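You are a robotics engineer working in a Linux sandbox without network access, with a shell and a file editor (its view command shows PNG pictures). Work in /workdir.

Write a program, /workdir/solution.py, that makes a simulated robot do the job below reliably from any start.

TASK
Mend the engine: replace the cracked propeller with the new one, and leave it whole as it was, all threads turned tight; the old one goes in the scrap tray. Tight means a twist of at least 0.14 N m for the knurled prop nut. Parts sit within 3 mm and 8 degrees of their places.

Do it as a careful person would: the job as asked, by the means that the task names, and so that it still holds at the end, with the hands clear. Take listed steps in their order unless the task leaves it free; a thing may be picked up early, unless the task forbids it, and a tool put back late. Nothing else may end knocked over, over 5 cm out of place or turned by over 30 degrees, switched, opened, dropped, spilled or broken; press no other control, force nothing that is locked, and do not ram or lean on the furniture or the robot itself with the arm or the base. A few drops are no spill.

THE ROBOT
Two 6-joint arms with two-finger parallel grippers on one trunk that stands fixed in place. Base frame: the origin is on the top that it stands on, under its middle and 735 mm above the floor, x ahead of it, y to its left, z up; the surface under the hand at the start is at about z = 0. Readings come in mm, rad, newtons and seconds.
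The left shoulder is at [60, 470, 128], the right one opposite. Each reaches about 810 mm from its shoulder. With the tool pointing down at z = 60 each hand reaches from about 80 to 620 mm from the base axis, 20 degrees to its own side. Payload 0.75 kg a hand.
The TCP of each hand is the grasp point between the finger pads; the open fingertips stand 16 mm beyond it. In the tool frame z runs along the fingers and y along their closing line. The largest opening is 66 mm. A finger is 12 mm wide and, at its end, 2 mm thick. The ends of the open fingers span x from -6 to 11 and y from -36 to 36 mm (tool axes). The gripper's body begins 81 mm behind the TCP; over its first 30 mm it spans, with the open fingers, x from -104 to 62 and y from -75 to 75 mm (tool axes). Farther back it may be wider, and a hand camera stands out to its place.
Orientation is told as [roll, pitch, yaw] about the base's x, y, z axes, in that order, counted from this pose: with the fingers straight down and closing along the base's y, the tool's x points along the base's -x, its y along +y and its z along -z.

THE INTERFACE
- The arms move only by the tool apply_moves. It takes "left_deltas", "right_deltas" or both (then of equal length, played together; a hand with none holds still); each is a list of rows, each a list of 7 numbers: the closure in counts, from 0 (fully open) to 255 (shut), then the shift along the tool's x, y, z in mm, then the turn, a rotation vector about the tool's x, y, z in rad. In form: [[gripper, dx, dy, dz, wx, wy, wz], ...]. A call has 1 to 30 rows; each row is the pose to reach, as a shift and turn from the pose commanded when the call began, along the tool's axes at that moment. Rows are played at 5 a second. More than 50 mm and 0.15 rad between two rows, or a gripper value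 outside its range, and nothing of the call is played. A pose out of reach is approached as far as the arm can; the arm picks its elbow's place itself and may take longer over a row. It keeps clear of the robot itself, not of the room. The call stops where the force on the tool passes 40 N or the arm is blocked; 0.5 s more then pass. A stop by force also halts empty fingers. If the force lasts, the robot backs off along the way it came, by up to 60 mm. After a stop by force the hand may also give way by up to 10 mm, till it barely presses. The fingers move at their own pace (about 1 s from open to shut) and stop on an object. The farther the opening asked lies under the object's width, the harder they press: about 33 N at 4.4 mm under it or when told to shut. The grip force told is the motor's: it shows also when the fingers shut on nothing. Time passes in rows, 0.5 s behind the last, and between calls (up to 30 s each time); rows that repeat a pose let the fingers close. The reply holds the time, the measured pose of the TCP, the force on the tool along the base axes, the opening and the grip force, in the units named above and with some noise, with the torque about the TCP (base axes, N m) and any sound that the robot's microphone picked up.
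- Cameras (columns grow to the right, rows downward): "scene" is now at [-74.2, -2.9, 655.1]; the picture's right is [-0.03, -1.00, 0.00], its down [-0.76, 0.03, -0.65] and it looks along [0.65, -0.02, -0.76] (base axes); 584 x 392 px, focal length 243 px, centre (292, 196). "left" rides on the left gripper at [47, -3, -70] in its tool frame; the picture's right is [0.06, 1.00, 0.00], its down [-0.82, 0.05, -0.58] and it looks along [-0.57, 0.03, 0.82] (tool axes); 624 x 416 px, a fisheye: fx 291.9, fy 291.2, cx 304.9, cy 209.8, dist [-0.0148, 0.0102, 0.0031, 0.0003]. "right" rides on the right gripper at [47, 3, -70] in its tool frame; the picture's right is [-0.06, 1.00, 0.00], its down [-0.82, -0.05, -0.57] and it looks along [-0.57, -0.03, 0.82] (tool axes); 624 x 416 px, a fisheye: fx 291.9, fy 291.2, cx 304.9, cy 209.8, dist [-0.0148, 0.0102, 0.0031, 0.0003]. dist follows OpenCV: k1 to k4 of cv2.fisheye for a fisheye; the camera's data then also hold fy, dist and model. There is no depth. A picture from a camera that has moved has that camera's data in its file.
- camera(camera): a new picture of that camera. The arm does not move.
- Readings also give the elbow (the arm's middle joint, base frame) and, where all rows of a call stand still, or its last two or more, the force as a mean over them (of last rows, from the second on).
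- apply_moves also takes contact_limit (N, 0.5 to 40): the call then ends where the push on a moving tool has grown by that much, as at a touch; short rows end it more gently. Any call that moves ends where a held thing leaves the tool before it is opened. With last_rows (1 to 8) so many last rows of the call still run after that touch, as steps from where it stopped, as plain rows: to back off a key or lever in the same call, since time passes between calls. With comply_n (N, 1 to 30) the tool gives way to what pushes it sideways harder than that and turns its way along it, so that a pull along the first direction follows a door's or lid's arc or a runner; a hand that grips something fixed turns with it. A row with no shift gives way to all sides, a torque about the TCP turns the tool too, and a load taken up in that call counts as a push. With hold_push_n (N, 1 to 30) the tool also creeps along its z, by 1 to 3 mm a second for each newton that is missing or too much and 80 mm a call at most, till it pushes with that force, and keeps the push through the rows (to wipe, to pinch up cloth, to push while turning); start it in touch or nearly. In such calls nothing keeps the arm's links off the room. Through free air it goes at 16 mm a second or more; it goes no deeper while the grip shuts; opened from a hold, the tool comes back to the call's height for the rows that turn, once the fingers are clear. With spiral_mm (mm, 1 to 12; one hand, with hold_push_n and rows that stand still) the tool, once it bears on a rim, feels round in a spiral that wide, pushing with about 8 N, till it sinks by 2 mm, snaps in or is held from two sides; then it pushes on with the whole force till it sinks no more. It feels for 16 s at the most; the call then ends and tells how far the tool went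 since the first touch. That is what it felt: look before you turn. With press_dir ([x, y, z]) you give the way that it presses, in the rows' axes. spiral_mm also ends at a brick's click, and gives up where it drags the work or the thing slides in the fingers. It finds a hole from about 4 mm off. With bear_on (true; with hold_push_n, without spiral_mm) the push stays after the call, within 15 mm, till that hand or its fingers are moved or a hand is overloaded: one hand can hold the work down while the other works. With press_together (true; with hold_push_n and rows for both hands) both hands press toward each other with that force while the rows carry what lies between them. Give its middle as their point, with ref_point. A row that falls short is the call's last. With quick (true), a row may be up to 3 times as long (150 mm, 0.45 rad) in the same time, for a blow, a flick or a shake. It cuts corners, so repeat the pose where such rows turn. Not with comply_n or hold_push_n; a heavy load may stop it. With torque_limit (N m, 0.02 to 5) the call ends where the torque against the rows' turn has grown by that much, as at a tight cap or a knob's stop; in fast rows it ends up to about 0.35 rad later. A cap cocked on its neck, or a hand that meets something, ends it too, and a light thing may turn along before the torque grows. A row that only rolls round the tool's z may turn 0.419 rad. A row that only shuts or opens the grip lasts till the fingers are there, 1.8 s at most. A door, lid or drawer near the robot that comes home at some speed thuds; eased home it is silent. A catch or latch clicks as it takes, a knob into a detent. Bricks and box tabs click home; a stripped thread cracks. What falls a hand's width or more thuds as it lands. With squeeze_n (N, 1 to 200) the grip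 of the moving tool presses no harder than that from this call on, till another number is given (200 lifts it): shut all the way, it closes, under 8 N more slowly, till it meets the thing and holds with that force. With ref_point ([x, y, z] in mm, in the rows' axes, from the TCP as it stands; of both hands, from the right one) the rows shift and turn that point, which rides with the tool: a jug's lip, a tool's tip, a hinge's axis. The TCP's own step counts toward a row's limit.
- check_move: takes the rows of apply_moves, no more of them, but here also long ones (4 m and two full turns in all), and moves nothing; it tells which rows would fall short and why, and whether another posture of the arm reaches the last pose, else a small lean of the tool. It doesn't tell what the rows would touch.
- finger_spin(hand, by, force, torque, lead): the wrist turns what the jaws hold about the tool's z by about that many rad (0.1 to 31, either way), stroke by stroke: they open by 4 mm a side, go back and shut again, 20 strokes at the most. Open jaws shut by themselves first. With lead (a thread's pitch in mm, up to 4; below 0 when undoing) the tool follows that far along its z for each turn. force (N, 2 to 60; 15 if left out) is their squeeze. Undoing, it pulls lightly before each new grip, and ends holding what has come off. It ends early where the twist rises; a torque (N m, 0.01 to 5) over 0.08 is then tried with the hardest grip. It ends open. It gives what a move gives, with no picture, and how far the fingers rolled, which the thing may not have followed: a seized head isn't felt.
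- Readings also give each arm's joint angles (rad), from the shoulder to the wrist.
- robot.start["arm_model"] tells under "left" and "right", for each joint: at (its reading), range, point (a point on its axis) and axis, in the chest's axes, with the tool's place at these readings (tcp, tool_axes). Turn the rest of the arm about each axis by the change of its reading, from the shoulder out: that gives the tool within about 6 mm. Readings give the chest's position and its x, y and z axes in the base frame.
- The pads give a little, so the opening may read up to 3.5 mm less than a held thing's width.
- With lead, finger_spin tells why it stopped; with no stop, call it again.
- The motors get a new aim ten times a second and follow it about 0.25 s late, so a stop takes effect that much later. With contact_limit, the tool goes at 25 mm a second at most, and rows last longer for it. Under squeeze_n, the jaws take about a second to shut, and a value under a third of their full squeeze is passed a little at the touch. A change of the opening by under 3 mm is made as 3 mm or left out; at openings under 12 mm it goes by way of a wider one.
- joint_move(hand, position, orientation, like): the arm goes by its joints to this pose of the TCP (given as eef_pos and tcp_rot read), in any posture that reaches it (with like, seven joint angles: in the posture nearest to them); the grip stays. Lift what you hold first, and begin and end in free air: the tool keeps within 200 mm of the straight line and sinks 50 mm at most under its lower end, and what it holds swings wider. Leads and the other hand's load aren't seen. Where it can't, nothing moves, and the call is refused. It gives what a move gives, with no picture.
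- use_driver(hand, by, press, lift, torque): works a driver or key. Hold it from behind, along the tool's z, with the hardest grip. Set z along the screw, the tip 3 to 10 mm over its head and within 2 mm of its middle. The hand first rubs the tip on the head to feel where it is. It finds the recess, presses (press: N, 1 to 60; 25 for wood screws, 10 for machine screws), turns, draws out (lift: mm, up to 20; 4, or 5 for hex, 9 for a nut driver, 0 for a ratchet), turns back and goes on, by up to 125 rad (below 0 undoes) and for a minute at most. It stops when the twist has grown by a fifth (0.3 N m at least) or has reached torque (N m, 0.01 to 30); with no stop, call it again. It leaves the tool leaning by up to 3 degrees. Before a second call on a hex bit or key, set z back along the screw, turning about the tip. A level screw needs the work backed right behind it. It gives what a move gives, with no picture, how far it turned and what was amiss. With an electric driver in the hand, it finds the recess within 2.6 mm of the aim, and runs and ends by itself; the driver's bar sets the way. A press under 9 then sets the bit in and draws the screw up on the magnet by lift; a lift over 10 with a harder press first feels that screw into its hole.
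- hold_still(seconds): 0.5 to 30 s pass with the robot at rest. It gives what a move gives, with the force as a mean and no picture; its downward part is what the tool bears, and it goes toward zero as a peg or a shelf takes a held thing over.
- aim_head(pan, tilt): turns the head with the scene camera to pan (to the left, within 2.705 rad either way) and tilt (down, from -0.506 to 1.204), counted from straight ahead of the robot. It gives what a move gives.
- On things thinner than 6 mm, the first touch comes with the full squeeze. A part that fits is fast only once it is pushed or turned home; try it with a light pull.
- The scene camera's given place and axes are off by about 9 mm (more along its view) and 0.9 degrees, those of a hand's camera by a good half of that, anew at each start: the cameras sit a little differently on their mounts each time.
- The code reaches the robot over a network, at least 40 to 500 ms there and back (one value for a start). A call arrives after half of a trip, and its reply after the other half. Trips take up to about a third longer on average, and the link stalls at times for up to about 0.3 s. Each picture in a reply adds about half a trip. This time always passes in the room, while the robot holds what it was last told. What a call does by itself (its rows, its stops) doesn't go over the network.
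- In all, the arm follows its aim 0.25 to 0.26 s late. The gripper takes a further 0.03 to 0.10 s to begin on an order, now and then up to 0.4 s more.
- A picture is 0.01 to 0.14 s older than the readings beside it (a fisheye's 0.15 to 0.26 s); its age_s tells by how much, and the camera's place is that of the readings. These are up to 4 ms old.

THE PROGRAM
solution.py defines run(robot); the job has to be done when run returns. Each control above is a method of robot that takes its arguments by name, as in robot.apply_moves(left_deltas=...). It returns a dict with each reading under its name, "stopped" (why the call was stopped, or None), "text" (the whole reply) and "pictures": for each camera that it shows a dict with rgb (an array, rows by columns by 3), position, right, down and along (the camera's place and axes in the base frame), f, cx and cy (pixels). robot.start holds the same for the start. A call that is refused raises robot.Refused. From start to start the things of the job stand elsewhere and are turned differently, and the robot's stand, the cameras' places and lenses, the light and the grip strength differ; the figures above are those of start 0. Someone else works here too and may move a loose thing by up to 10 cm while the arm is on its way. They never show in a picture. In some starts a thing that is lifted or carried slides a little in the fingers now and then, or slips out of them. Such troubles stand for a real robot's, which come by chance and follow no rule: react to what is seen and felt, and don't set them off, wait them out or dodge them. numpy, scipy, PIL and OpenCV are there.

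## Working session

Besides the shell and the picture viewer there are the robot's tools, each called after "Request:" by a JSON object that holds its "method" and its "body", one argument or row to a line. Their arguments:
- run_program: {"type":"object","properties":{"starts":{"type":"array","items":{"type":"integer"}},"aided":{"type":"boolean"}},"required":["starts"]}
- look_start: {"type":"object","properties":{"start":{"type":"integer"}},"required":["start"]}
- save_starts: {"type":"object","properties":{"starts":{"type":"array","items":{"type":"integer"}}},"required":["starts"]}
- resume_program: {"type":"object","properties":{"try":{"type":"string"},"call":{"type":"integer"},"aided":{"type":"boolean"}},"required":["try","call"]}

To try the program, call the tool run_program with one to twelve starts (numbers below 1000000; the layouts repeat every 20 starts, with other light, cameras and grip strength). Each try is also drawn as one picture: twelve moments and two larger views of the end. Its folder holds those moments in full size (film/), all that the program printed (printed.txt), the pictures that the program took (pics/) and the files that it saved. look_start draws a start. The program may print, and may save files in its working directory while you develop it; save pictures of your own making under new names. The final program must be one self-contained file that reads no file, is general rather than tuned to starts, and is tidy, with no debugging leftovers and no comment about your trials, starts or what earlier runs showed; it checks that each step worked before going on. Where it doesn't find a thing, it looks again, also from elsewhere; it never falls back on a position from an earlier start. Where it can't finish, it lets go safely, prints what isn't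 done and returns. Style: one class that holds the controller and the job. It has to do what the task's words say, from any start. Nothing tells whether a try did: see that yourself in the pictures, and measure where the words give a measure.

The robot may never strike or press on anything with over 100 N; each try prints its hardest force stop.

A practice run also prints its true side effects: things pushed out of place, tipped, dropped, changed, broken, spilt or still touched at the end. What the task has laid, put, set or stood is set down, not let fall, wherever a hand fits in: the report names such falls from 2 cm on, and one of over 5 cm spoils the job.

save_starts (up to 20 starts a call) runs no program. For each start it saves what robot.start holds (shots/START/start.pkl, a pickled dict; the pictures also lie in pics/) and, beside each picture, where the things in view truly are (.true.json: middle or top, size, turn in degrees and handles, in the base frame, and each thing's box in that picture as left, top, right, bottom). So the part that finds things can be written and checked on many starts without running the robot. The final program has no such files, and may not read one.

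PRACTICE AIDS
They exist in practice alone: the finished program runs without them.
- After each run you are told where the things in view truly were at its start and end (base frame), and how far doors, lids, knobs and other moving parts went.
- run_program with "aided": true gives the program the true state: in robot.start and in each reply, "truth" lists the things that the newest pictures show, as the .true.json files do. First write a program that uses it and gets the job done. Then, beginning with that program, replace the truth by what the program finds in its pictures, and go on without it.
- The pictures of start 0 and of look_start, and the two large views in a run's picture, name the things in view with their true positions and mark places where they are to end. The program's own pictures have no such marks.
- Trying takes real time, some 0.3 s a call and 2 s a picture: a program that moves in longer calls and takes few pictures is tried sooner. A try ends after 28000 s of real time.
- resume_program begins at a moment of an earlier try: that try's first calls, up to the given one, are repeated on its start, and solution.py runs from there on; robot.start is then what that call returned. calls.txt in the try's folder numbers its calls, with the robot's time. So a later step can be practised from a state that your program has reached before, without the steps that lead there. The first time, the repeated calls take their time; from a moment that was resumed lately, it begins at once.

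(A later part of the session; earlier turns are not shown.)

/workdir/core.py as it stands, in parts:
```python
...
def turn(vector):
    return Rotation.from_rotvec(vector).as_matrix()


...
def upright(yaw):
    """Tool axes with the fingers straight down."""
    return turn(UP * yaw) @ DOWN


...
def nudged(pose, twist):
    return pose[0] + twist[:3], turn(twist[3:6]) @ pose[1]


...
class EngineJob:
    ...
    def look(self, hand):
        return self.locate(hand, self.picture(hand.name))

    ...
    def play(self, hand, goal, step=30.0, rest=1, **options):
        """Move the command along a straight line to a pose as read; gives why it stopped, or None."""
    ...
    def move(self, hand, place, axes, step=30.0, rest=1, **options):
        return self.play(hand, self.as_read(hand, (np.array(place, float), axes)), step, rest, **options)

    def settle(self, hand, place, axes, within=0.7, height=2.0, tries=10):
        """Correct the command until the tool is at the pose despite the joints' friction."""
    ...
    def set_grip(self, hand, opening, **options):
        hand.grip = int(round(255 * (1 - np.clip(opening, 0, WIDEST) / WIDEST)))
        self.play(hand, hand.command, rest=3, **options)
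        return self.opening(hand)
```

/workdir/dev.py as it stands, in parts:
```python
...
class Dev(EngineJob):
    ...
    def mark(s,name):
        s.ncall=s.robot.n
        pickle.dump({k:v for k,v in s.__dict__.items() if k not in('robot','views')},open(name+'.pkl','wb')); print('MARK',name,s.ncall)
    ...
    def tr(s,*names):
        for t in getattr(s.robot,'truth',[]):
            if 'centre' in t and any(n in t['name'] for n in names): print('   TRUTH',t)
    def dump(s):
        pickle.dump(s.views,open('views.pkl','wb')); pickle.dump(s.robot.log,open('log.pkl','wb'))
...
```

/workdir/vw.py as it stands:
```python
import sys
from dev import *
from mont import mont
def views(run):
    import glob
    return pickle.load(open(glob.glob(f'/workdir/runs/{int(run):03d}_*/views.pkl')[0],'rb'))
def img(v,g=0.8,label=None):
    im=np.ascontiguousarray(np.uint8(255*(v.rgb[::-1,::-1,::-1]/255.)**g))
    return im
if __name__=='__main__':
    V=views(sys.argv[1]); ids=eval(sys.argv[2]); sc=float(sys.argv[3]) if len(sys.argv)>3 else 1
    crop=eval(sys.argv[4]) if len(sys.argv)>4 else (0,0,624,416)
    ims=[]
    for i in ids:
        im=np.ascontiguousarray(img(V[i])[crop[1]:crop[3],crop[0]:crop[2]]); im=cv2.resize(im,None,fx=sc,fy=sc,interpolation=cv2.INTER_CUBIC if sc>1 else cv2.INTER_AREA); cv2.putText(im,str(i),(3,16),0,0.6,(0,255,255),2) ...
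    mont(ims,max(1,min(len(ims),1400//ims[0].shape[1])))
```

```bash
cd /workdir; head -60 runs/010_start0/printed.txt | cut -c1-170; python vw.py 10 "[2,5,7,8,9,10,14,16]" 0.75
```

```text
  #167 apply r [330.0, -3.8, 155.1] [-0.057, 0.0, 1.588] F[0.7, 1.5, 2.3] Tz0.01 op34.3 g0.0   
  #168 apply r [329.3, -4.3, 147.2] [-0.054, 0.007, 1.588] F[4.4, 8.4, 2.7] Tz0.01 op34.3 g0.1   
  #169 apply r [328.7, -4.7, 146.1] [-0.051, 0.01, 1.588] F[-2.8, -4.6, -3.4] Tz0.0 op34.3 g0.0   
  #170 apply r [328.6, -4.8, 150.1] [-0.053, 0.007, 1.588] F[-3.6, -5.0, -4.1] Tz0.01 op34.3 g0.0   
 view0 #171 right sup 50 surprise [ 0.03  0.12 -0.06] [ 0.03  0.03 -0.01] tool [-40.64  -0.84 150.59] [-0.23 -0.17 90.05]
  #172 apply r [329.2, -5.0, 152.4] [-0.053, 0.005, 1.587] F[-3.7, -7.6, 0.4] Tz0.03 op21.3 g33.1   
 view1 #173 right sup 45 surprise [-0.1  -0.04  0.28] [ 0.02  0.03 -0.05] tool [-40.13  -1.08 153.18] [-0.11 -0.25 89.95]
   TRUTH {'name': 'knurled prop nut', 'centre': [329.0, -11.0, 141.0], 'size': [24.0, 24.0, 13.0], 'yaw': 158.0, 'tilt': 0, 'foot_top_z': [135.0, 148.0]}
  #174 apply r [328.4, -6.0, 185.9] [-0.054, 0.0, 1.583] F[-7.7, -12.2, -4.7] Tz0.04 op21.3 g32.5   
 view2 #175 right sup 45 surprise [ 0.14 -0.1  -0.12] [ 0.05 -0.01  0.06] tool [-40.67  -2.15 186.59] [ 0.05 -0.59 90.09]
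   TRUTH {'name': 'engine stand', 'centre': [328.0, -11.0, 77.0], 'size': [150.0, 114.0, 130.0], 'yaw': -89.0, 'tilt': 0, 'foot_top_z': [12.0, 142.0]}
   TRUTH {'name': 'prop washer', 'centre': [329.0, -11.0, 124.0], 'size': [29.0, 29.0, 5.0], 'yaw': -89.0, 'tilt': 0, 'foot_top_z': [121.0, 126.0]}
   TRUTH {'name': 'knurled prop nut', 'centre': [329.0, -12.0, 174.0], 'size': [24.0, 24.0, 13.0], 'yaw': 158.0, 'tilt': 1, 'foot_top_z': [168.0, 181.0]}
  #176 apply r [378.2, -239.5, 175.3] [-0.03, 0.031, 1.597] F[7.4, 7.3, 0.7] Tz-0.03 op21.3 g32.9   
 view3 #177 right sup 55 surprise [-0.    0.35 -0.11] [0.12 0.02 0.  ] tool [   4.5  -232.81  175.56] [ 0.45  0.8  90.02]
  #178 apply r [378.2, -238.0, 58.4] [-0.042, 0.014, 1.613] F[1.4, 0.7, 2.0] Tz-0.03 op21.3 g32.4   
 view4 #179 right sup 37 surprise [ 0.25  0.32 -0.11] [-0.07 -0.04 -0.05] tool [   5.32 -232.07   58.73] [ 0.24 -0.47 89.99]
   TRUTH {'name': 'knurled prop nut', 'centre': [377.0, -242.0, 47.0], 'size': [24.0, 24.0, 13.0], 'yaw': 158.0, 'tilt': 1, 'foot_top_z': [40.0, 53.0]}
  #180 apply r [378.6, -237.9, 30.1] [-0.042, 0.014, 1.613] F[-1.1, -1.4, -1.3] Tz0.01 op21.3 g32.7 {'contact_limit': 5} stopped in row 12 (right hand): the force on the 
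 view5 #181 right sup 24 surprise [-0.22 -0.07  0.11] [-0.05 -0.02 -0.03] tool [   5.75 -232.39   30.6 ] [ 0.06 -0.42 89.77]
   TRUTH {'name': 'knurled prop nut', 'centre': [377.0, -242.0, 19.0], 'size': [24.0, 24.0, 13.0], 'yaw': 158.0, 'tilt': 0, 'foot_top_z': [12.0, 25.0]}
  #182 apply r [378.2, -238.1, 30.1] [-0.04, 0.016, 1.613] F[0.4, -0.9, -0.9] Tz0.05 op40.3 g0.0   
  #183 apply r [374.4, -244.9, 80.0] [-0.014, 0.037, 1.613] F[0.9, 0.7, -5.3] Tz-0.02 op40.3 g0.1   
 view6 #184 right sup 52 surprise [ 0.06 -0.14 -0.14] [0.03 0.   0.02] tool [   0.97 -238.66   80.32] [ 0.55  1.8  90.16]
   TRUTH {'name': 'knurled prop nut', 'centre': [377.0, -242.0, 19.0], 'size': [24.0, 24.0, 13.0], 'yaw': 158.0, 'tilt': 0, 'foot_top_z': [12.0, 25.0]}
  #185 apply r [377.1, -243.2, 171.8] [-0.016, 0.037, 1.607] F[0.6, 1.2, -3.6] Tz0.04 op40.3 g0.0   
  #186 apply r [328.3, -51.5, 180.5] [-0.04, 0.019, 1.595] F[-5.9, -9.2, -3.4] Tz0.03 op40.3 g0.0   
 view7 #187 right sup 64 surprise [-0.09 -0.08  0.31] [-0.03  0.02  0.04] tool [-42.05 -47.03 181.21] [-0.03  0.79 90.42]
  #188 apply r [328.4, -51.4, 180.6] [-0.04, 0.019, 1.595] F[-4.0, -6.9, -2.4] Tz-0.01 op44.2 g0.0   
  #189 apply r [325.6, -4.2, 165.2] [-0.04, 0.016, 1.595] F[-6.9, -12.2, -4.3] Tz0.03 op44.2 g0.0   
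  #190 apply r [327.2, -1.1, 165.1] [-0.042, 0.014, 1.594] F[-7.2, -12.0, -4.1] Tz0.03 op44.2 g0.1   
  #191 apply r [327.4, -0.9, 165.0] [-0.042, 0.014, 1.594] F[-1.1, 0.1, 0.7] Tz0.03 op44.2 g0.2   
  #192 apply r [328.2, -1.3, 165.0] [-0.042, 0.014, 1.592] F[-1.7, -2.7, 0.6] Tz-0.02 op44.2 g0.1   
 view8 #193 right sup 62 surprise [-0.08  0.01 -0.2 ] [-0.08  0.01 -0.05] tool [-40.91   2.73 165.67] [-0.07  0.64 90.47]
MARK f 193
  #194 apply r [327.5, -2.5, 129.7] [-0.03, 0.036, 1.594] F[8.0, 15.7, 2.5] Tz0.0 op44.2 g0.1   
  #195 apply r [328.3, -1.3, 133.9] [-0.042, 0.016, 1.595] F[7.9, 14.8, 2.2] Tz-0.01 op44.2 g0.1   
 view9 #196 right sup 53 surprise [ 0.17 -0.07  0.02] [ 0.06 -0.07 -0.05] tool [-40.75   2.65 134.57] [-0.14  0.64 90.29]
  #197 apply r [328.7, -1.6, 134.2] [-0.044, 0.016, 1.593] F[3.1, 5.5, 0.0] Tz-0.02 op27.8 g33.4   
 view10 #198 right sup 49 surprise [-0.33  0.1   0.19] [0.02 0.04 0.06] tool [-40.68   2.44 135.04] [-0.19  0.57 90.23]
   TRUTH {'name': 'prop washer', 'centre': [329.0, -11.0, 124.0], 'size': [29.0, 29.0, 5.0], 'yaw': -89.0, 'tilt': 0, 'foot_top_z': [121.0, 126.0]}
   TRUTH {'name': 'cracked propeller', 'centre': [329.0, -11.0, 115.0], 'size': [228.0, 25.0, 12.0], 'yaw': -89.0, 'tilt': 0, 'foot_top_z': [109.0, 121.0]}
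  #199 apply r [328.1, -2.8, 186.7] [-0.054, -0.003, 1.588] F[-5.0, -9.3, -4.4] Tz0.02 op27.8 g33.1   
 view11 #200 right sup 51 surprise [ 0.33  0.01 -0.32] [ 0.03 -0.    0.07] tool [-40.79   1.27 187.2 ] [ 0.16 -0.78 90.43]
   TRUTH {'name': 'engine stand', 'centre': [328.0, -11.0, 77.0], 'size': [150.0, 114.0, 130.0], 'yaw': -89.0, 'tilt': 0, 'foot_top_z': [12.0, 142.0]}
   TRUTH {'name': 'prop washer', 'centre': [329.0, -12.0, 176.0], 'size': [29.0, 29.0, 5.0], 'yaw': -89.0, 'tilt': 1, 'foot_top_z': [173.0, 179.0]}
   TRUTH {'name': 'cracked propeller', 'centre': [329.0, -11.0, 115.0], 'size': [228.0, 25.0, 12.0], 'yaw': -89.0, 'tilt': 0, 'foot_top_z': [109.0, 121.0]}
  #201 apply r [379.6, -297.5, 178.4] [-0.021, 0.035, 1.598] F[8.2, 4.0, 0.9] Tz0.01 op27.8 g32.8   
 view12 #202 right sup 61 surprise [-0.36 -0.14 -0.02] [ 0.14 -0.04  0.03] tool [   4.97 -289.74  178.5 ] [ 0.71  0.87 90.08]
  #203 apply r [379.1, -294.7, 58.2] [-0.037, 0.021, 1.616] F[0.2, 0.5, 3.1] Tz-0.01 op27.8 g33.4   
 view13 #204 right sup 44 surprise [ 0.05  0.16 -0.21] [-0.03  0.04 -0.11] tool [   5.1  -288.07   58.22] [ 0.23 -0.33 90.05]
   TRUTH {'name': 'prop washer', 'centre': [378.0, -301.0, 47.0], 'size': [29.0, 29.0, 5.0], 'yaw': -89.0, 'tilt': 1, 'foot_top_z': [44.0, 50.0]}
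  #205 apply r [378.2, -295.3, 27.9] [-0.035, 0.02, 1.626] F[-0.4, -0.8, 4.7] Tz-0.04 op27.8 g32.6 {'contact_limit': 5} stopped in row 13 (right hand): the force on the t
 view14 #206 right sup 31 surprise [ 0.02 -0.03  0.26] [ 0.02 -0.03  0.03] tool [   4.45 -289.13   28.25] [ 0.21 -0.3  90.44]
   TRUTH {'name': 'prop washer', 'centre': [377.0, -302.0, 17.0], 'size': [29.0, 29.0, 5.0], 'yaw': -89.0, 'tilt': 1, 'foot_top_z': [14.0, 20.0]}
  #207 apply r [378.8, -295.3, 28.1] [-0.039, 0.019, 1.628] F[-0.7, -1.1, -0.9] Tz0.04 op43.7 g0.1   
  #208 apply r [376.7, -298.1, 81.6] [-0.021, 0.036, 1.615] F[-0.1, 0.0, -3.8] Tz0.0 op43.7 g0.1   
 view15 #209 right sup 63 surprise [-0.1   0.13 -0.04] [-0.02  0.01 -0.05] tool [   2.32 -290.92   81.79] [ 0.38  1.03 90.16]
   TRUTH {'name': 'prop washer', 'centre': [377.0, -302.0, 15.0], 'size': [29.0, 29.0, 5.0], 'yaw': -89.0, 'tilt': 0, 'foot_top_z': [12.0, 17.0]}
  #210 apply r [374.9, -287.9, 191.2] [-0.028, 0.04, 1.595] F[1.3, -0.8, -3.4] Tz0.02 op43.7 g0.1   
```

View /tmp/m.png

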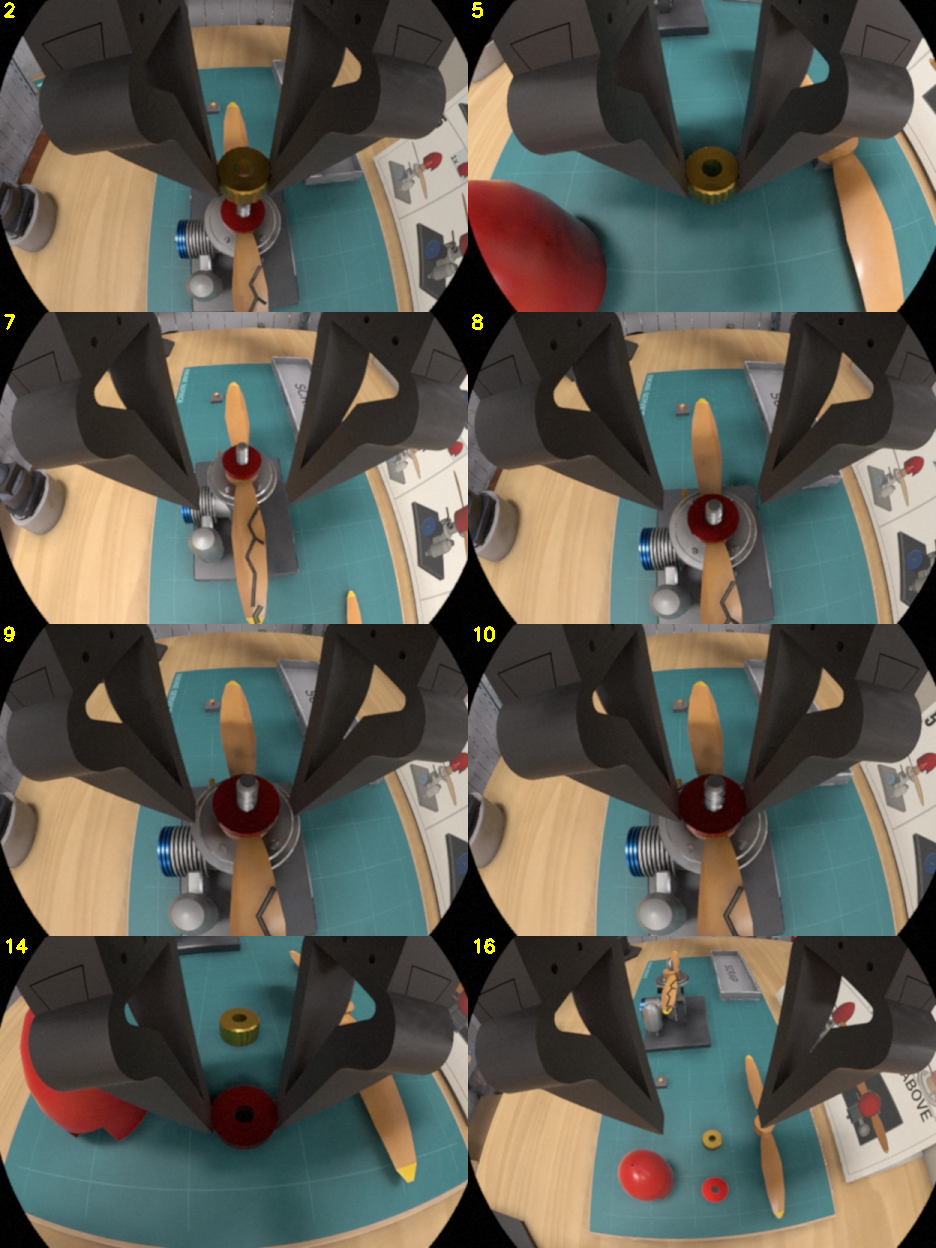

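```bash
cd /workdir; cat > solution.py <<'E'
import sys; sys.path.insert(0,'/workdir')
from dev import *
def run(robot):
    j=Dev(robot,'010_start0/g'); L,R=j.hands['left'],j.hands['right']
    Y=turn([-0.52,0,0])@upright(np.pi/2)
    try:
        S=np.array([-40.7,-0.3,0]); g=Y@[3,0,11]
        j.set_grip(L,42)
        j.move(L,[-40,150,220],Y); j.look(L)
        j.move(L,S+[0,40,190],Y); j.look(L)
        j.move(L,S+[0,0,160]-g,Y); j.look(L); j.settle(L,S+[0,0,160]-g,Y,within=1,height=4,tries=4); j.look(L)
        j.move(L,S+[0,0,128]-g,Y,step=5); j.settle(L,S+[0,0,117]-g,Y,within=1,height=1.5,tries=8); j.look(L)
        j.set_grip(L,0); j.look(L); j.tr('cracked','stand')
        j.play(L,nudged(L.command,np.r_[0,0,50,0,0,0.]),step=4); j.look(L); j.tr('cracked','stand')
        j.move(L,np.array([90,205,170])-g,Y); j.look(L)
        j.move(L,np.array([90,205,60])-g,Y,step=20); j.look(L); j.tr('cracked')
        j.move(L,np.array([90,205,10])-g,Y,step=3,contact_limit=5); j.look(L); j.tr('cracked')
        j.set_grip(L,38); j.move(L,np.array([90,205,100])-g,Y,step=15); j.look(L); j.tr('cracked')
        j.move(L,[0,250,220],upright(0)); j.look(L)
        j.mark('h')
    finally: j.dump()
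E
```

```text
(no output)
```

Request:
{"method": "resume_program", "body": {
  "try": "010_start0",
  "call": 211,
  "aided": true
}}

```text
start 0: the program ran to its end; ended at 323 s after 32 calls; force stops 0; side effects: none; picture: runs/011_start0/film.png
truly, at the start (base frame, mm): engine stand middle [327.0, -10.0, 77.0], turned -89.0 degrees; new propeller middle [442.0, -229.0, 26.0], turned -89.0 degrees; spinner cone middle [329.0, -10.0, 140.0], turned -89.0 degrees; cracked propeller middle [329.0, -10.0, 115.0], turned -89.0 degrees; scrap tray top [457.0, 196.0, 16.0], turned -89.0 degrees; scrap tray middle [457.0, 196.0, 23.0], turned -89.0 degrees; teal project board middle [369.0, -10.0, 14.0], turned -89.0 degrees; engine leaflet middle [646.0, -109.0, 133.0], turned -90.0 degrees
truly, at the end (base frame, mm): engine stand middle [326.0, -9.0, 77.0], turned -88.0 degrees; new propeller middle [442.0, -229.0, 26.0], turned -89.0 degrees; prop washer middle [377.0, -302.0, 15.0], turned -89.0 degrees; knurled prop nut middle [377.0, -242.0, 19.0], turned 158.0 degrees; spinner cone middle [303.0, -287.0, 46.0], turned -90.0 degrees; cracked propeller middle [453.0, 192.0, 22.0], turned -90.0 degrees; scrap tray top [451.0, 196.0, 16.0], turned -91.0 degrees; scrap tray middle [451.0, 196.0, 23.0], turned -91.0 degrees; teal project board middle [369.0, -10.0, 14.0], turned -89.0 degrees; engine leaflet middle [646.0, -109.0, 133.0], turned -90.0 degrees
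.441, 1.585] F[1.2, -1.6, -5.0] Tz0.07 op23.9 g32.5   
 view6 #232 left sup 40 surprise [0.32 0.06 0.02] [ 0.01 -0.08  0.01] tool [-41.42   9.81 155.18] [-21.6   22.88  88.07]
   TRUTH {'name': 'engine stand', 'centre': [326.0, -9.0, 77.0], 'size': [150.0, 114.0, 130.0], 'yaw': -88.0, 'tilt': 0, 'foot_top_z': [12.0, 142.0]}
   TRUTH {'name': 'cracked propeller', 'centre': [328.0, -8.0, 146.0], 'size': [228.0, 25.0, 12.0], 'yaw': -89.0, 'tilt': 2, 'foot_top_z': [137.0, 155.0]}
  #233 apply l [454.9, 205.1, 171.0] [0.047, 0.475, 1.592] F[-8.1, 3.5, -2.2] Tz0.09 op23.9 g33.0   
 view7 #234 left sup 35 surprise [-0.58 -0.26 -1.66] [0.15 0.25 0.01] tool [ 88.23 212.79 175.84] [-23.02  23.68  87.89]
  #235 apply l [455.7, 203.4, 68.1] [0.038, 0.488, 1.581] F[1.3, 0.0, 2.2] Tz-0.12 op23.9 g32.7   
 view8 #236 left sup 27 surprise [-0.24 -0.56 -0.01] [-0.07  0.1   0.04] tool [ 90.85 211.75  71.97] [-23.64  23.48  87.83]
   TRUTH {'name': 'cracked propeller', 'centre': [458.0, 195.0, 63.0], 'size': [228.0, 25.0, 12.0], 'yaw': -88.0, 'tilt': 0, 'foot_top_z': [56.0, 69.0]}
  #237 apply l [455.5, 199.6, 27.5] [0.029, 0.503, 1.572] F[-0.2, -1.0, -0.8] Tz0.13 op23.9 g32.7 {'contact_limit': 5} stopped in row 17 (left hand): the force on the tool changed by as much as was asked; the commanded pose now lies on the row's line, as far along as the tool got ["stopped in row 17 (left hand): the force on the tool changed by as much as was asked; the commanded pose now lies on the row's line, as far along as the tool got"]
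 view9 #238 left sup 13 surprise [-0.05 -0.04  0.27] [0.03 0.02 0.01] tool [ 91.28 208.64  31.16] [-24.41  23.53  87.54]
   TRUTH {'name': 'cracked propeller', 'centre': [458.0, 192.0, 22.0], 'size': [228.0, 25.0, 12.0], 'yaw': -88.0, 'tilt': 1, 'foot_top_z': [15.0, 29.0]}
  #239 apply l [455.6, 199.8, 27.6] [0.029, 0.503, 1.572] F[2.7, -1.8, -0.3] Tz0.05 op37.7 g0.1   
  #240 apply l [452.9, 206.2, 91.9] [0.061, 0.468, 1.592] F[2.1, 0.0, -6.0] Tz0.1 op37.7 g0.1   
 view10 #241 left sup 30 surprise [ 0.21  0.17 -0.01] [ 0.06 -0.03 -0.01] tool [ 87.7  214.13  96.1 ] [-21.89  23.66  88.17]
   TRUTH {'name': 'cracked propeller', 'centre': [453.0, 192.0, 22.0], 'size': [228.0, 25.0, 12.0], 'yaw': -90.0, 'tilt': 0, 'foot_top_z': [16.0, 28.0]}
  #242 apply l [370.2, 245.2, 217.1] [0.059, 0.014, 0.029] F[8.1, -5.4, 0.7] Tz0.01 op37.7 g0.0   
 view11 #243 left sup 55 surprise [0.09 0.92 0.84] [-0.33  0.05 -0.12] tool [  0.84 251.54 218.55] [0.07 0.42 0.17]
MARK h 243
```

```bash
cd /workdir; head -40 runs/011_start0/printed.txt | cut -c1-170; python vw.py 11 "[0,1,3,4,5,6,7,9,10]" 0.7
```

```text
  #212 apply l [296.8, 263.0, 258.1] [0.057, 0.004, 0.028] F[-0.8, 0.5, -1.3] Tz-0.01 op42.1 g0.1   
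  #213 apply l [328.5, 143.9, 216.6] [-0.002, 0.461, 1.583] F[2.2, -1.7, 3.5] Tz-0.13 op42.1 g0.1   
 view0 #214 left sup 66 surprise [0.34 0.91 1.14] [ 0.29 -0.43  0.81] tool [-39.85 151.55 223.21] [-23.99  22.3   88.14]
  #215 apply l [326.2, 33.6, 182.7] [0.007, 0.454, 1.576] F[-4.4, 5.9, -2.3] Tz-0.04 op42.1 g0.1   
 view1 #216 left sup 65 surprise [ 0.27 -0.54 -0.17] [-0.02 -0.2  -0.02] tool [-43.92  40.77 190.07] [-22.98  22.8   87.64]
  #217 apply l [327.0, 3.2, 161.5] [0.007, 0.454, 1.576] F[-4.3, 6.6, -1.4] Tz-0.07 op42.1 g0.0   
 view2 #218 left sup 52 surprise [-0.52 -0.43  0.18] [ 0.09 -0.04 -0.04] tool [-43.8    9.91 169.38] [-22.88  22.79  87.65]
  #219 apply l [328.9, 0.5, 160.9] [0.005, 0.456, 1.576] F[-5.4, 7.3, -1.5] Tz0.0 op42.1 g0.1   
  #220 apply l [329.0, 0.4, 161.0] [0.005, 0.456, 1.576] F[-2.6, 4.3, -0.9] Tz0.03 op42.1 g0.0   
  #221 apply l [329.1, 0.3, 161.0] [0.005, 0.456, 1.576] F[-3.3, 4.5, -0.4] Tz0.0 op42.1 g0.0   
  #222 apply l [330.3, 0.8, 161.0] [0.005, 0.457, 1.578] F[-4.1, 4.7, -1.9] Tz0.01 op42.1 g0.2   
 view3 #223 left sup 53 surprise [ 0.03  0.01 -0.14] [ 0.02 -0.03  0.01] tool [-40.47   7.54 168.82] [-23.15  22.78  87.76]
  #224 apply l [329.3, -0.4, 133.3] [0.005, 0.47, 1.571] F[0.9, -0.9, 4.1] Tz-0.05 op42.1 g0.1   
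  #225 apply l [329.1, 0.2, 122.3] [0.005, 0.47, 1.569] F[0.5, -0.1, 3.7] Tz-0.1 op42.1 g0.0   
  #226 apply l [329.0, -0.1, 118.5] [0.005, 0.47, 1.571] F[0.6, -0.1, 3.6] Tz-0.09 op42.1 g0.0   
  #227 apply l [328.4, 0.6, 117.0] [0.007, 0.468, 1.567] F[0.2, -1.8, 4.4] Tz-0.08 op41.9 g0.0   
 view4 #228 left sup 39 surprise [-0.28 -0.25 -0.24] [-0.01  0.04  0.06] tool [-41.53   7.1  124.47] [-23.51  23.23  87.37]
  #229 apply l [329.8, 1.1, 116.7] [0.005, 0.468, 1.574] F[0.0, 0.5, 3.8] Tz-0.06 op23.9 g33.0   
 view5 #230 left sup 35 surprise [-0.13 -0.12  0.23] [ 0.04  0.03 -0.06] tool [-40.26   7.48 124.4 ] [-23.61  23.1   87.74]
   TRUTH {'name': 'engine stand', 'centre': [328.0, -11.0, 77.0], 'size': [150.0, 114.0, 130.0], 'yaw': -89.0, 'tilt': 0, 'foot_top_z': [12.0, 142.0]}
   TRUTH {'name': 'cracked propeller', 'centre': [329.0, -11.0, 115.0], 'size': [228.0, 25.0, 12.0], 'yaw': -88.0, 'tilt': 0, 'foot_top_z': [109.0, 121.0]}
  #231 apply l [329.2, 3.5, 147.5] [0.026, 0.441, 1.585] F[1.2, -1.6, -5.0] Tz0.07 op23.9 g32.5   
 view6 #232 left sup 40 surprise [0.32 0.06 0.02] [ 0.01 -0.08  0.01] tool [-41.42   9.81 155.18] [-21.6   22.88  88.07]
   TRUTH {'name': 'engine stand', 'centre': [326.0, -9.0, 77.0], 'size': [150.0, 114.0, 130.0], 'yaw': -88.0, 'tilt': 0, 'foot_top_z': [12.0, 142.0]}
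   TRUTH {'name': 'cracked propeller', 'centre': [328.0, -8.0, 146.0], 'size': [228.0, 25.0, 12.0], 'yaw': -89.0, 'tilt': 2, 'foot_top_z': [137.0, 155.0]}
  #233 apply l [454.9, 205.1, 171.0] [0.047, 0.475, 1.592] F[-8.1, 3.5, -2.2] Tz0.09 op23.9 g33.0   
 view7 #234 left sup 35 surprise [-0.58 -0.26 -1.66] [0.15 0.25 0.01] tool [ 88.23 212.79 175.84] [-23.02  23.68  87.89]
  #235 apply l [455.7, 203.4, 68.1] [0.038, 0.488, 1.581] F[1.3, 0.0, 2.2] Tz-0.12 op23.9 g32.7   
 view8 #236 left sup 27 surprise [-0.24 -0.56 -0.01] [-0.07  0.1   0.04] tool [ 90.85 211.75  71.97] [-23.64  23.48  87.83]
   TRUTH {'name': 'cracked propeller', 'centre': [458.0, 195.0, 63.0], 'size': [228.0, 25.0, 12.0], 'yaw': -88.0, 'tilt': 0, 'foot_top_z': [56.0, 69.0]}
  #237 apply l [455.5, 199.6, 27.5] [0.029, 0.503, 1.572] F[-0.2, -1.0, -0.8] Tz0.13 op23.9 g32.7 {'contact_limit': 5} stopped in row 17 (left hand): the force on the too
 view9 #238 left sup 13 surprise [-0.05 -0.04  0.27] [0.03 0.02 0.01] tool [ 91.28 208.64  31.16] [-24.41  23.53  87.54]
   TRUTH {'name': 'cracked propeller', 'centre': [458.0, 192.0, 22.0], 'size': [228.0, 25.0, 12.0], 'yaw': -88.0, 'tilt': 1, 'foot_top_z': [15.0, 29.0]}
  #239 apply l [455.6, 199.8, 27.6] [0.029, 0.503, 1.572] F[2.7, -1.8, -0.3] Tz0.05 op37.7 g0.1   
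  #240 apply l [452.9, 206.2, 91.9] [0.061, 0.468, 1.592] F[2.1, 0.0, -6.0] Tz0.1 op37.7 g0.1   
 view10 #241 left sup 30 surprise [ 0.21  0.17 -0.01] [ 0.06 -0.03 -0.01] tool [ 87.7  214.13  96.1 ] [-21.89  23.66  88.17]
   TRUTH {'name': 'cracked propeller', 'centre': [453.0, 192.0, 22.0], 'size': [228.0, 25.0, 12.0], 'yaw': -90.0, 'tilt': 0, 'foot_top_z': [16.0, 28.0]}
  #242 apply l [370.2, 245.2, 217.1] [0.059, 0.014, 0.029] F[8.1, -5.4, 0.7] Tz0.01 op37.7 g0.0   
 view11 #243 left sup 55 surprise [0.09 0.92 0.84] [-0.33  0.05 -0.12] tool [  0.84 251.54 218.55] [0.07 0.42 0.17]
MARK h 243
```

View /tmp/m.png

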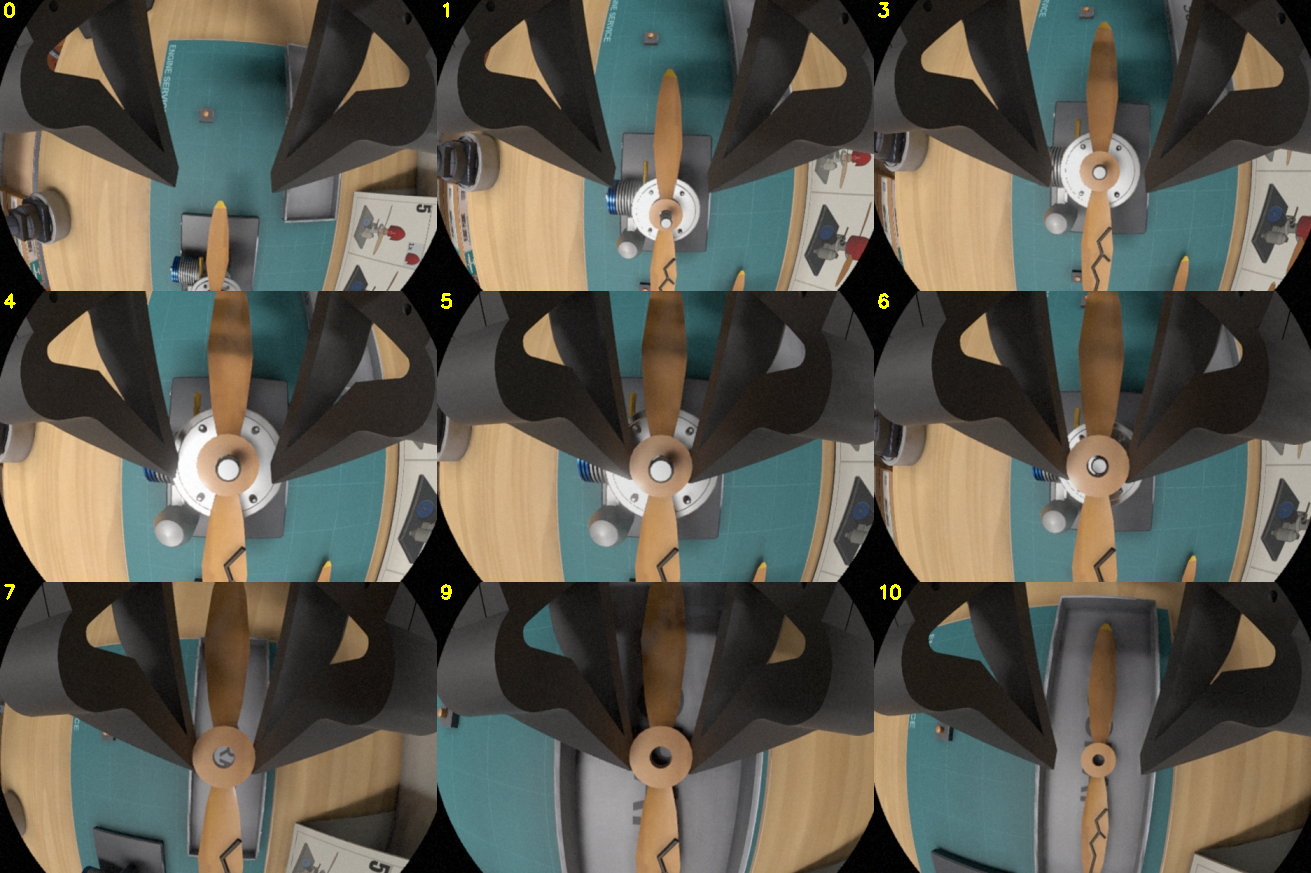

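```bash
cd /workdir; python vw.py 11 "[8,9,10,11]" 1.0; ls runs/011_start0/film; cp /tmp/m.png /tmp/m1.png
```

```text
00_219s.png
01_232s.png
02_232s.png
03_246s.png
04_261s.png
05_261s.png
06_275s.png
07_275s.png
08_291s.png
09_307s.png
10_307s.png
11_323s.png
```

View /tmp/m1.png

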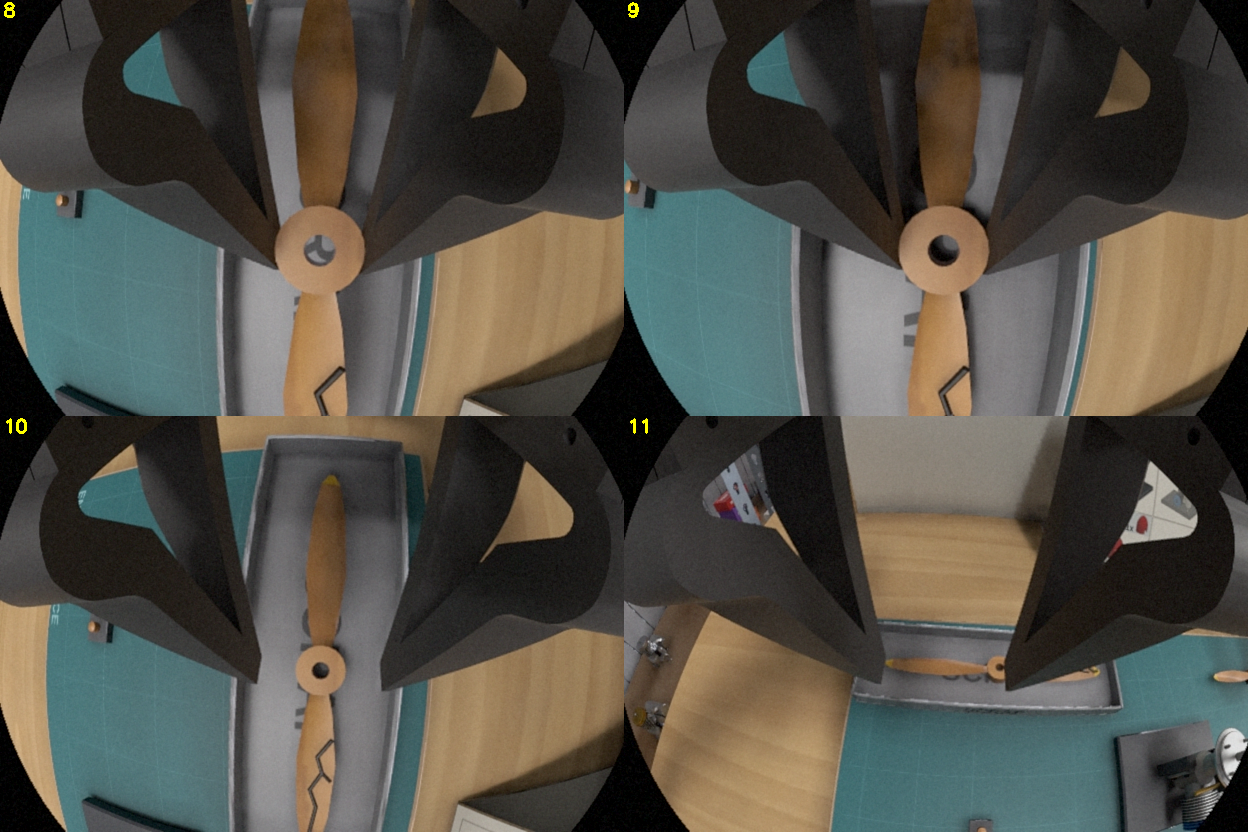

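View /workdir/runs/011_start0/film.png

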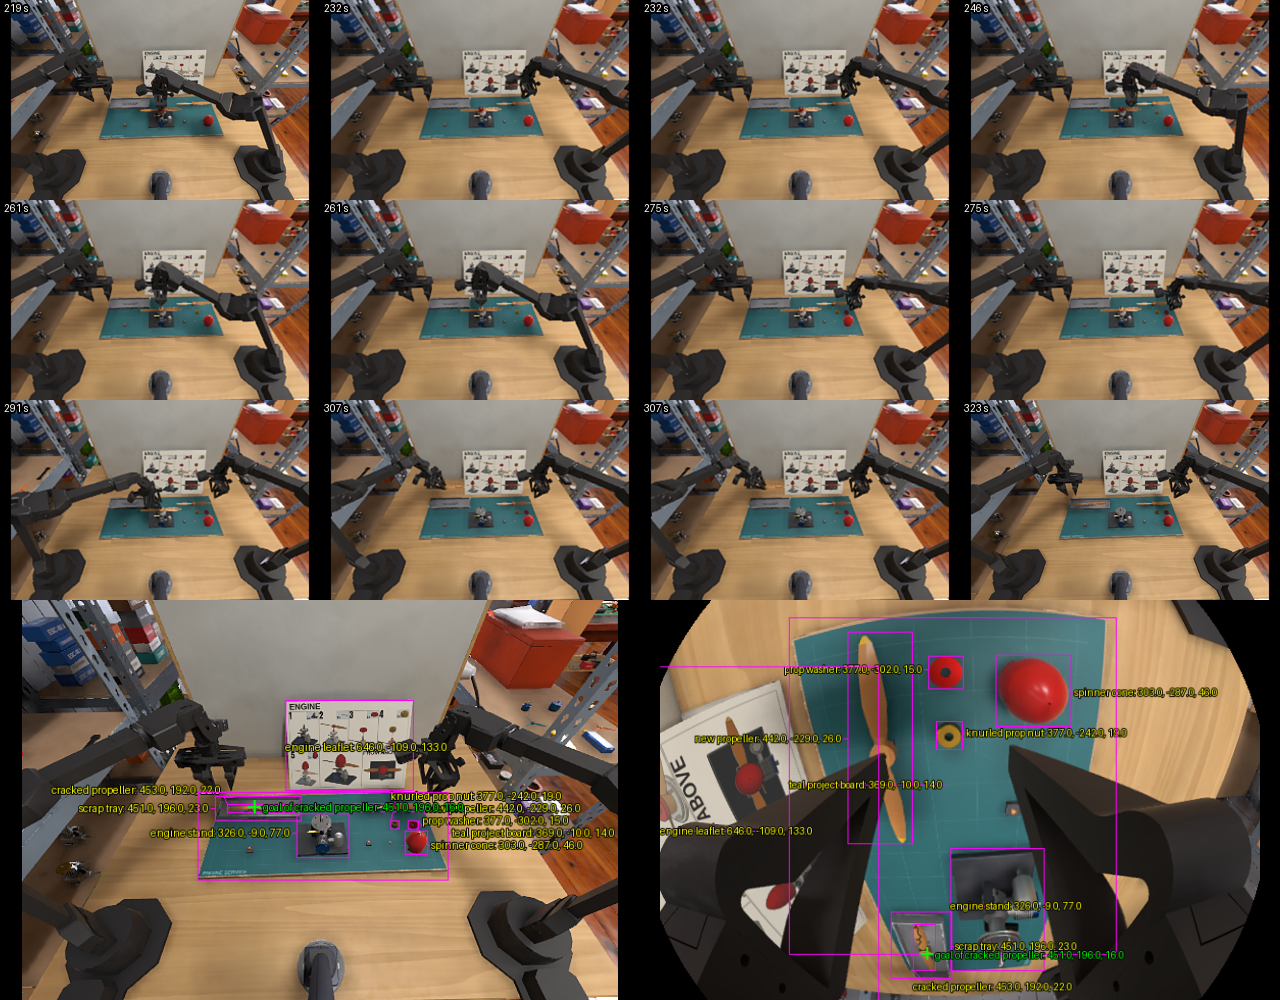

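```bash
cd /workdir; cat > solution.py <<'E'
import sys; sys.path.insert(0,'/workdir')
from dev import *
def run(robot):
    j=Dev(robot,'011_start0/h'); L,R=j.hands['left'],j.hands['right']
    Y=upright(np.pi/2)
    try:
        S=np.array([-42,1.5,0]); g=Y@[3,0,0]; P=np.array([69.2,-220.3,0])
        j.move(R,S+[0,-40,185],Y); j.look(R); j.move(R,S+[0,0,170],Y); j.look(R); j.tr('stand')
        j.move(R,[20,-150,190],Y)
        j.move(R,P+[0,0,150],Y); j.look(R)
        j.move(R,P+[0,0,70]-g,Y); j.look(R); j.settle(R,P+[0,0,70]-g,Y,within=1,height=4,tries=4); j.look(R)
        j.move(R,P+[0,0,42]-g,Y,step=5); j.settle(R,P+[0,0,38]-g,Y,within=1,height=1.5,tries=8); j.look(R)
        j.set_grip(R,0); j.look(R); j.tr('new')
        j.play(R,nudged(R.command,np.r_[0,0,40,0,0,0.]),step=4); j.look(R); j.tr('new')
        j.move(R,P+[0,0,190]-g,Y); j.look(R); j.tr('new')
        j.move(R,S+[0,0,185]-g,Y); j.look(R); j.tr('new')
        j.settle(R,S+[0,0,170]-g,Y,within=0.7,height=3,tries=8); j.look(R); j.tr('new','stand')
        j.mark('i')
    finally: j.dump()
E
```

```text
(no output)
```

Request:
{"method": "resume_program", "body": {
  "try": "011_start0",
  "call": 243,
  "aided": true
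}}

```text
start 0: the program ran to its end; ended at 359 s after 32 calls; force stops 0; side effects: en prop is still touched; picture: runs/012_start0/film.png
truly, at the start (base frame, mm): engine stand middle [327.0, -10.0, 77.0], turned -89.0 degrees; new propeller middle [442.0, -229.0, 26.0], turned -89.0 degrees; spinner cone middle [329.0, -10.0, 140.0], turned -89.0 degrees; cracked propeller middle [329.0, -10.0, 115.0], turned -89.0 degrees; scrap tray top [457.0, 196.0, 16.0], turned -89.0 degrees; scrap tray middle [457.0, 196.0, 23.0], turned -89.0 degrees; teal project board middle [369.0, -10.0, 14.0], turned -89.0 degrees; engine leaflet middle [646.0, -109.0, 133.0], turned -90.0 degrees
truly, at the end (base frame, mm): engine stand middle [326.0, -9.0, 77.0], turned -88.0 degrees; new propeller middle [327.0, -8.0, 162.0], turned -89.0 degrees; prop washer middle [377.0, -302.0, 15.0], turned -89.0 degrees; knurled prop nut middle [377.0, -242.0, 19.0], turned 158.0 degrees; spinner cone middle [303.0, -287.0, 46.0], turned -90.0 degrees; cracked propeller middle [453.0, 192.0, 22.0], turned -90.0 degrees; scrap tray top [451.0, 196.0, 16.0], turned -91.0 degrees; teal project board middle [369.0, -10.0, 14.0], turned -89.0 degrees; scrap tray middle [451.0, 196.0, 23.0], turned -91.0 degrees; engine leaflet middle [646.0, -109.0, 133.0], turned -90.0 degrees
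.05 0.06 0.12] [-0.    0.05  0.02] tool [  68.85 -217.75   36.49] [-0.22  0.01 90.03]
   TRUTH {'name': 'new propeller', 'centre': [441.0, -229.0, 26.0], 'size': [228.0, 25.0, 12.0], 'yaw': -89.0, 'tilt': 0, 'foot_top_z': [20.0, 32.0]}
  #262 apply r [437.9, -226.4, 61.4] [-0.016, 0.043, 1.609] F[1.4, 0.9, -4.4] Tz0.02 op23.9 g32.7   
 view7 #263 right sup 39 surprise [ 0.35  0.22 -0.08] [-0.09 -0.02  0.  ] tool [  65.31 -220.68   61.65] [ 0.3   1.89 90.04]
   TRUTH {'name': 'new propeller', 'centre': [437.0, -232.0, 51.0], 'size': [228.0, 25.0, 12.0], 'yaw': -89.0, 'tilt': 2, 'foot_top_z': [43.0, 59.0]}
  #264 apply r [441.1, -223.2, 172.9] [-0.019, 0.045, 1.593] F[1.8, 0.6, -4.0] Tz0.03 op23.9 g33.2   
 view8 #265 right sup 59 surprise [ 0.16 -0.12  0.12] [0.   0.01 0.01] tool [  68.49 -217.02  173.16] [ 0.3   1.83 90.  ]
   TRUTH {'name': 'new propeller', 'centre': [440.0, -229.0, 163.0], 'size': [228.0, 25.0, 12.0], 'yaw': -89.0, 'tilt': 2, 'foot_top_z': [155.0, 171.0]}
  #266 apply r [325.4, 1.5, 176.6] [-0.051, 0.018, 1.586] F[-7.2, -12.7, -4.6] Tz-0.02 op23.9 g32.5   
 view9 #267 right sup 42 surprise [-0.26 -0.13  0.23] [ 0.01 -0.01 -0.06] tool [-43.22   5.62 177.27] [-0.65  0.41 90.27]
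   TRUTH {'name': 'new propeller', 'centre': [326.0, -7.0, 167.0], 'size': [228.0, 25.0, 12.0], 'yaw': -89.0, 'tilt': 1, 'foot_top_z': [160.0, 174.0]}
  #268 apply r [327.4, 1.2, 169.6] [-0.049, 0.021, 1.583] F[3.7, 7.4, 2.8] Tz-0.05 op23.9 g33.3   
  #269 apply r [327.1, 0.3, 165.5] [-0.045, 0.028, 1.583] F[4.7, 10.8, 3.6] Tz0.01 op23.9 g33.0   
  #270 apply r [327.4, 0.4, 163.6] [-0.045, 0.028, 1.585] F[7.5, 12.5, 2.9] Tz0.04 op23.9 g32.9   
  #271 apply r [327.4, 0.9, 165.9] [-0.045, 0.016, 1.583] F[4.7, 7.9, 0.5] Tz-0.03 op23.9 g33.0   
  #272 apply r [327.1, -0.3, 167.4] [-0.044, 0.019, 1.583] F[2.3, 6.0, -1.3] Tz-0.02 op23.9 g32.7   
  #273 apply r [327.1, -0.3, 167.9] [-0.044, 0.019, 1.583] F[3.5, 5.7, -0.9] Tz-0.01 op23.9 g32.9   
  #274 apply r [327.0, 0.1, 171.4] [-0.047, 0.014, 1.583] F[-0.8, -2.9, -3.7] Tz-0.02 op23.9 g33.2   
 view10 #275 right sup 42 surprise [-0.1  -0.31  0.16] [ 0.01 -0.    0.07] tool [-41.82   3.93 172.26] [-0.26  0.4  90.08]
   TRUTH {'name': 'engine stand', 'centre': [326.0, -9.0, 77.0], 'size': [150.0, 114.0, 130.0], 'yaw': -88.0, 'tilt': 0, 'foot_top_z': [12.0, 142.0]}
   TRUTH {'name': 'new propeller', 'centre': [327.0, -8.0, 162.0], 'size': [228.0, 25.0, 12.0], 'yaw': -89.0, 'tilt': 0, 'foot_top_z': [155.0, 168.0]}
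MARK i 275
```

```bash
cd /workdir; head -22 runs/012_start0/printed.txt | cut -c1-170; python vw.py 12 "[0,1,2,4,5,6,8,9,10]" 0.7
```

```text
  #244 apply r [327.8, -43.3, 180.0] [-0.051, 0.024, 1.595] F[-5.5, -8.4, -3.8] Tz0.0 op43.7 g0.1   
 view0 #245 right sup 71 surprise [ 0.13 -0.23  0.08] [-0.13  0.09  0.04] tool [-42.34 -39.02 180.49] [-0.81  0.65 90.46]
  #246 apply r [329.8, -4.3, 164.2] [-0.054, 0.014, 1.587] F[-7.7, -12.1, -4.2] Tz0.03 op43.7 g0.0   
 view1 #247 right sup 68 surprise [ 0.07  0.06 -0.04] [ 0.06 -0.04 -0.04] tool [-39.25  -0.28 164.75] [-0.58  0.07 90.12]
   TRUTH {'name': 'engine stand', 'centre': [326.0, -9.0, 77.0], 'size': [150.0, 114.0, 130.0], 'yaw': -88.0, 'tilt': 0, 'foot_top_z': [12.0, 142.0]}
  #248 apply r [395.0, -153.1, 173.8] [-0.035, 0.038, 1.585] F[8.6, 8.2, 2.2] Tz-0.01 op43.7 g0.1   
  #249 apply r [443.8, -224.7, 141.9] [-0.03, 0.04, 1.593] F[6.6, 5.3, 1.9] Tz-0.02 op43.7 g0.0   
 view2 #250 right sup 74 surprise [ 0.03  0.29 -0.17] [0.11 0.07 0.06] tool [  70.82 -218.74  142.12] [ 0.1   1.06 89.76]
  #251 apply r [445.1, -223.4, 70.4] [-0.045, 0.026, 1.604] F[0.5, 0.6, 2.1] Tz-0.03 op43.7 g0.1   
 view3 #252 right sup 59 surprise [ 0.05  0.06 -0.07] [-0.1  -0.09 -0.01] tool [  72.48 -217.96   70.61] [-0.27 -0.22 89.82]
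  #253 apply r [443.4, -224.4, 67.6] [-0.042, 0.03, 1.606] F[2.7, 2.1, 2.2] Tz0.0 op43.7 g0.0   
  #254 apply r [442.0, -222.8, 67.5] [-0.04, 0.029, 1.606] F[2.0, 1.1, 0.9] Tz0.0 op43.7 g0.1   
 view4 #255 right sup 55 surprise [ 0.06 -0.07 -0.01] [-0.01 -0.02  0.  ] tool [  69.42 -217.42   67.71] [-0.22  0.15 89.92]
  #256 apply r [443.8, -221.3, 42.7] [-0.045, 0.024, 1.606] F[0.6, 0.5, 2.8] Tz-0.01 op43.7 g0.1   
  #257 apply r [442.6, -221.7, 38.4] [-0.045, 0.026, 1.606] F[1.3, -0.6, 3.7] Tz-0.02 op43.7 g0.0   
  #258 apply r [441.6, -222.7, 36.5] [-0.042, 0.028, 1.606] F[1.9, 1.3, 2.8] Tz-0.02 op43.7 g0.1   
 view5 #259 right sup 40 surprise [-0.3  -0.08 -0.08] [ 0.1   0.04 -0.05] tool [  68.9  -217.71   36.67] [-0.26 -0.01 89.67]
  #260 apply r [441.5, -222.8, 36.2] [-0.042, 0.028, 1.612] F[-2.2, -1.1, 3.6] Tz0.02 op23.9 g33.0   
 view6 #261 right sup 35 surprise [0.05 0.06 0.12] [-0.    0.05  0.02] tool [  68.85 -217.75   36.49] [-0.22  0.01 90.03]
   TRUTH {'name': 'new propeller', 'centre': [441.0, -229.0, 26.0], 'size': [228.0, 25.0, 12.0], 'yaw': -89.0, 'tilt': 0, 'foot_top_z': [20.0, 32.0]}
  #262 apply r [437.9, -226.4, 61.4] [-0.016, 0.043, 1.609] F[1.4, 0.9, -4.4] Tz0.02 op23.9 g32.7   
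 view7 #263 right sup 39 surprise [ 0.35  0.22 -0.08] [-0.09 -0.02  0.  ] tool [  65.31 -220.68   61.65] [ 0.3   1.89 90.04]
```

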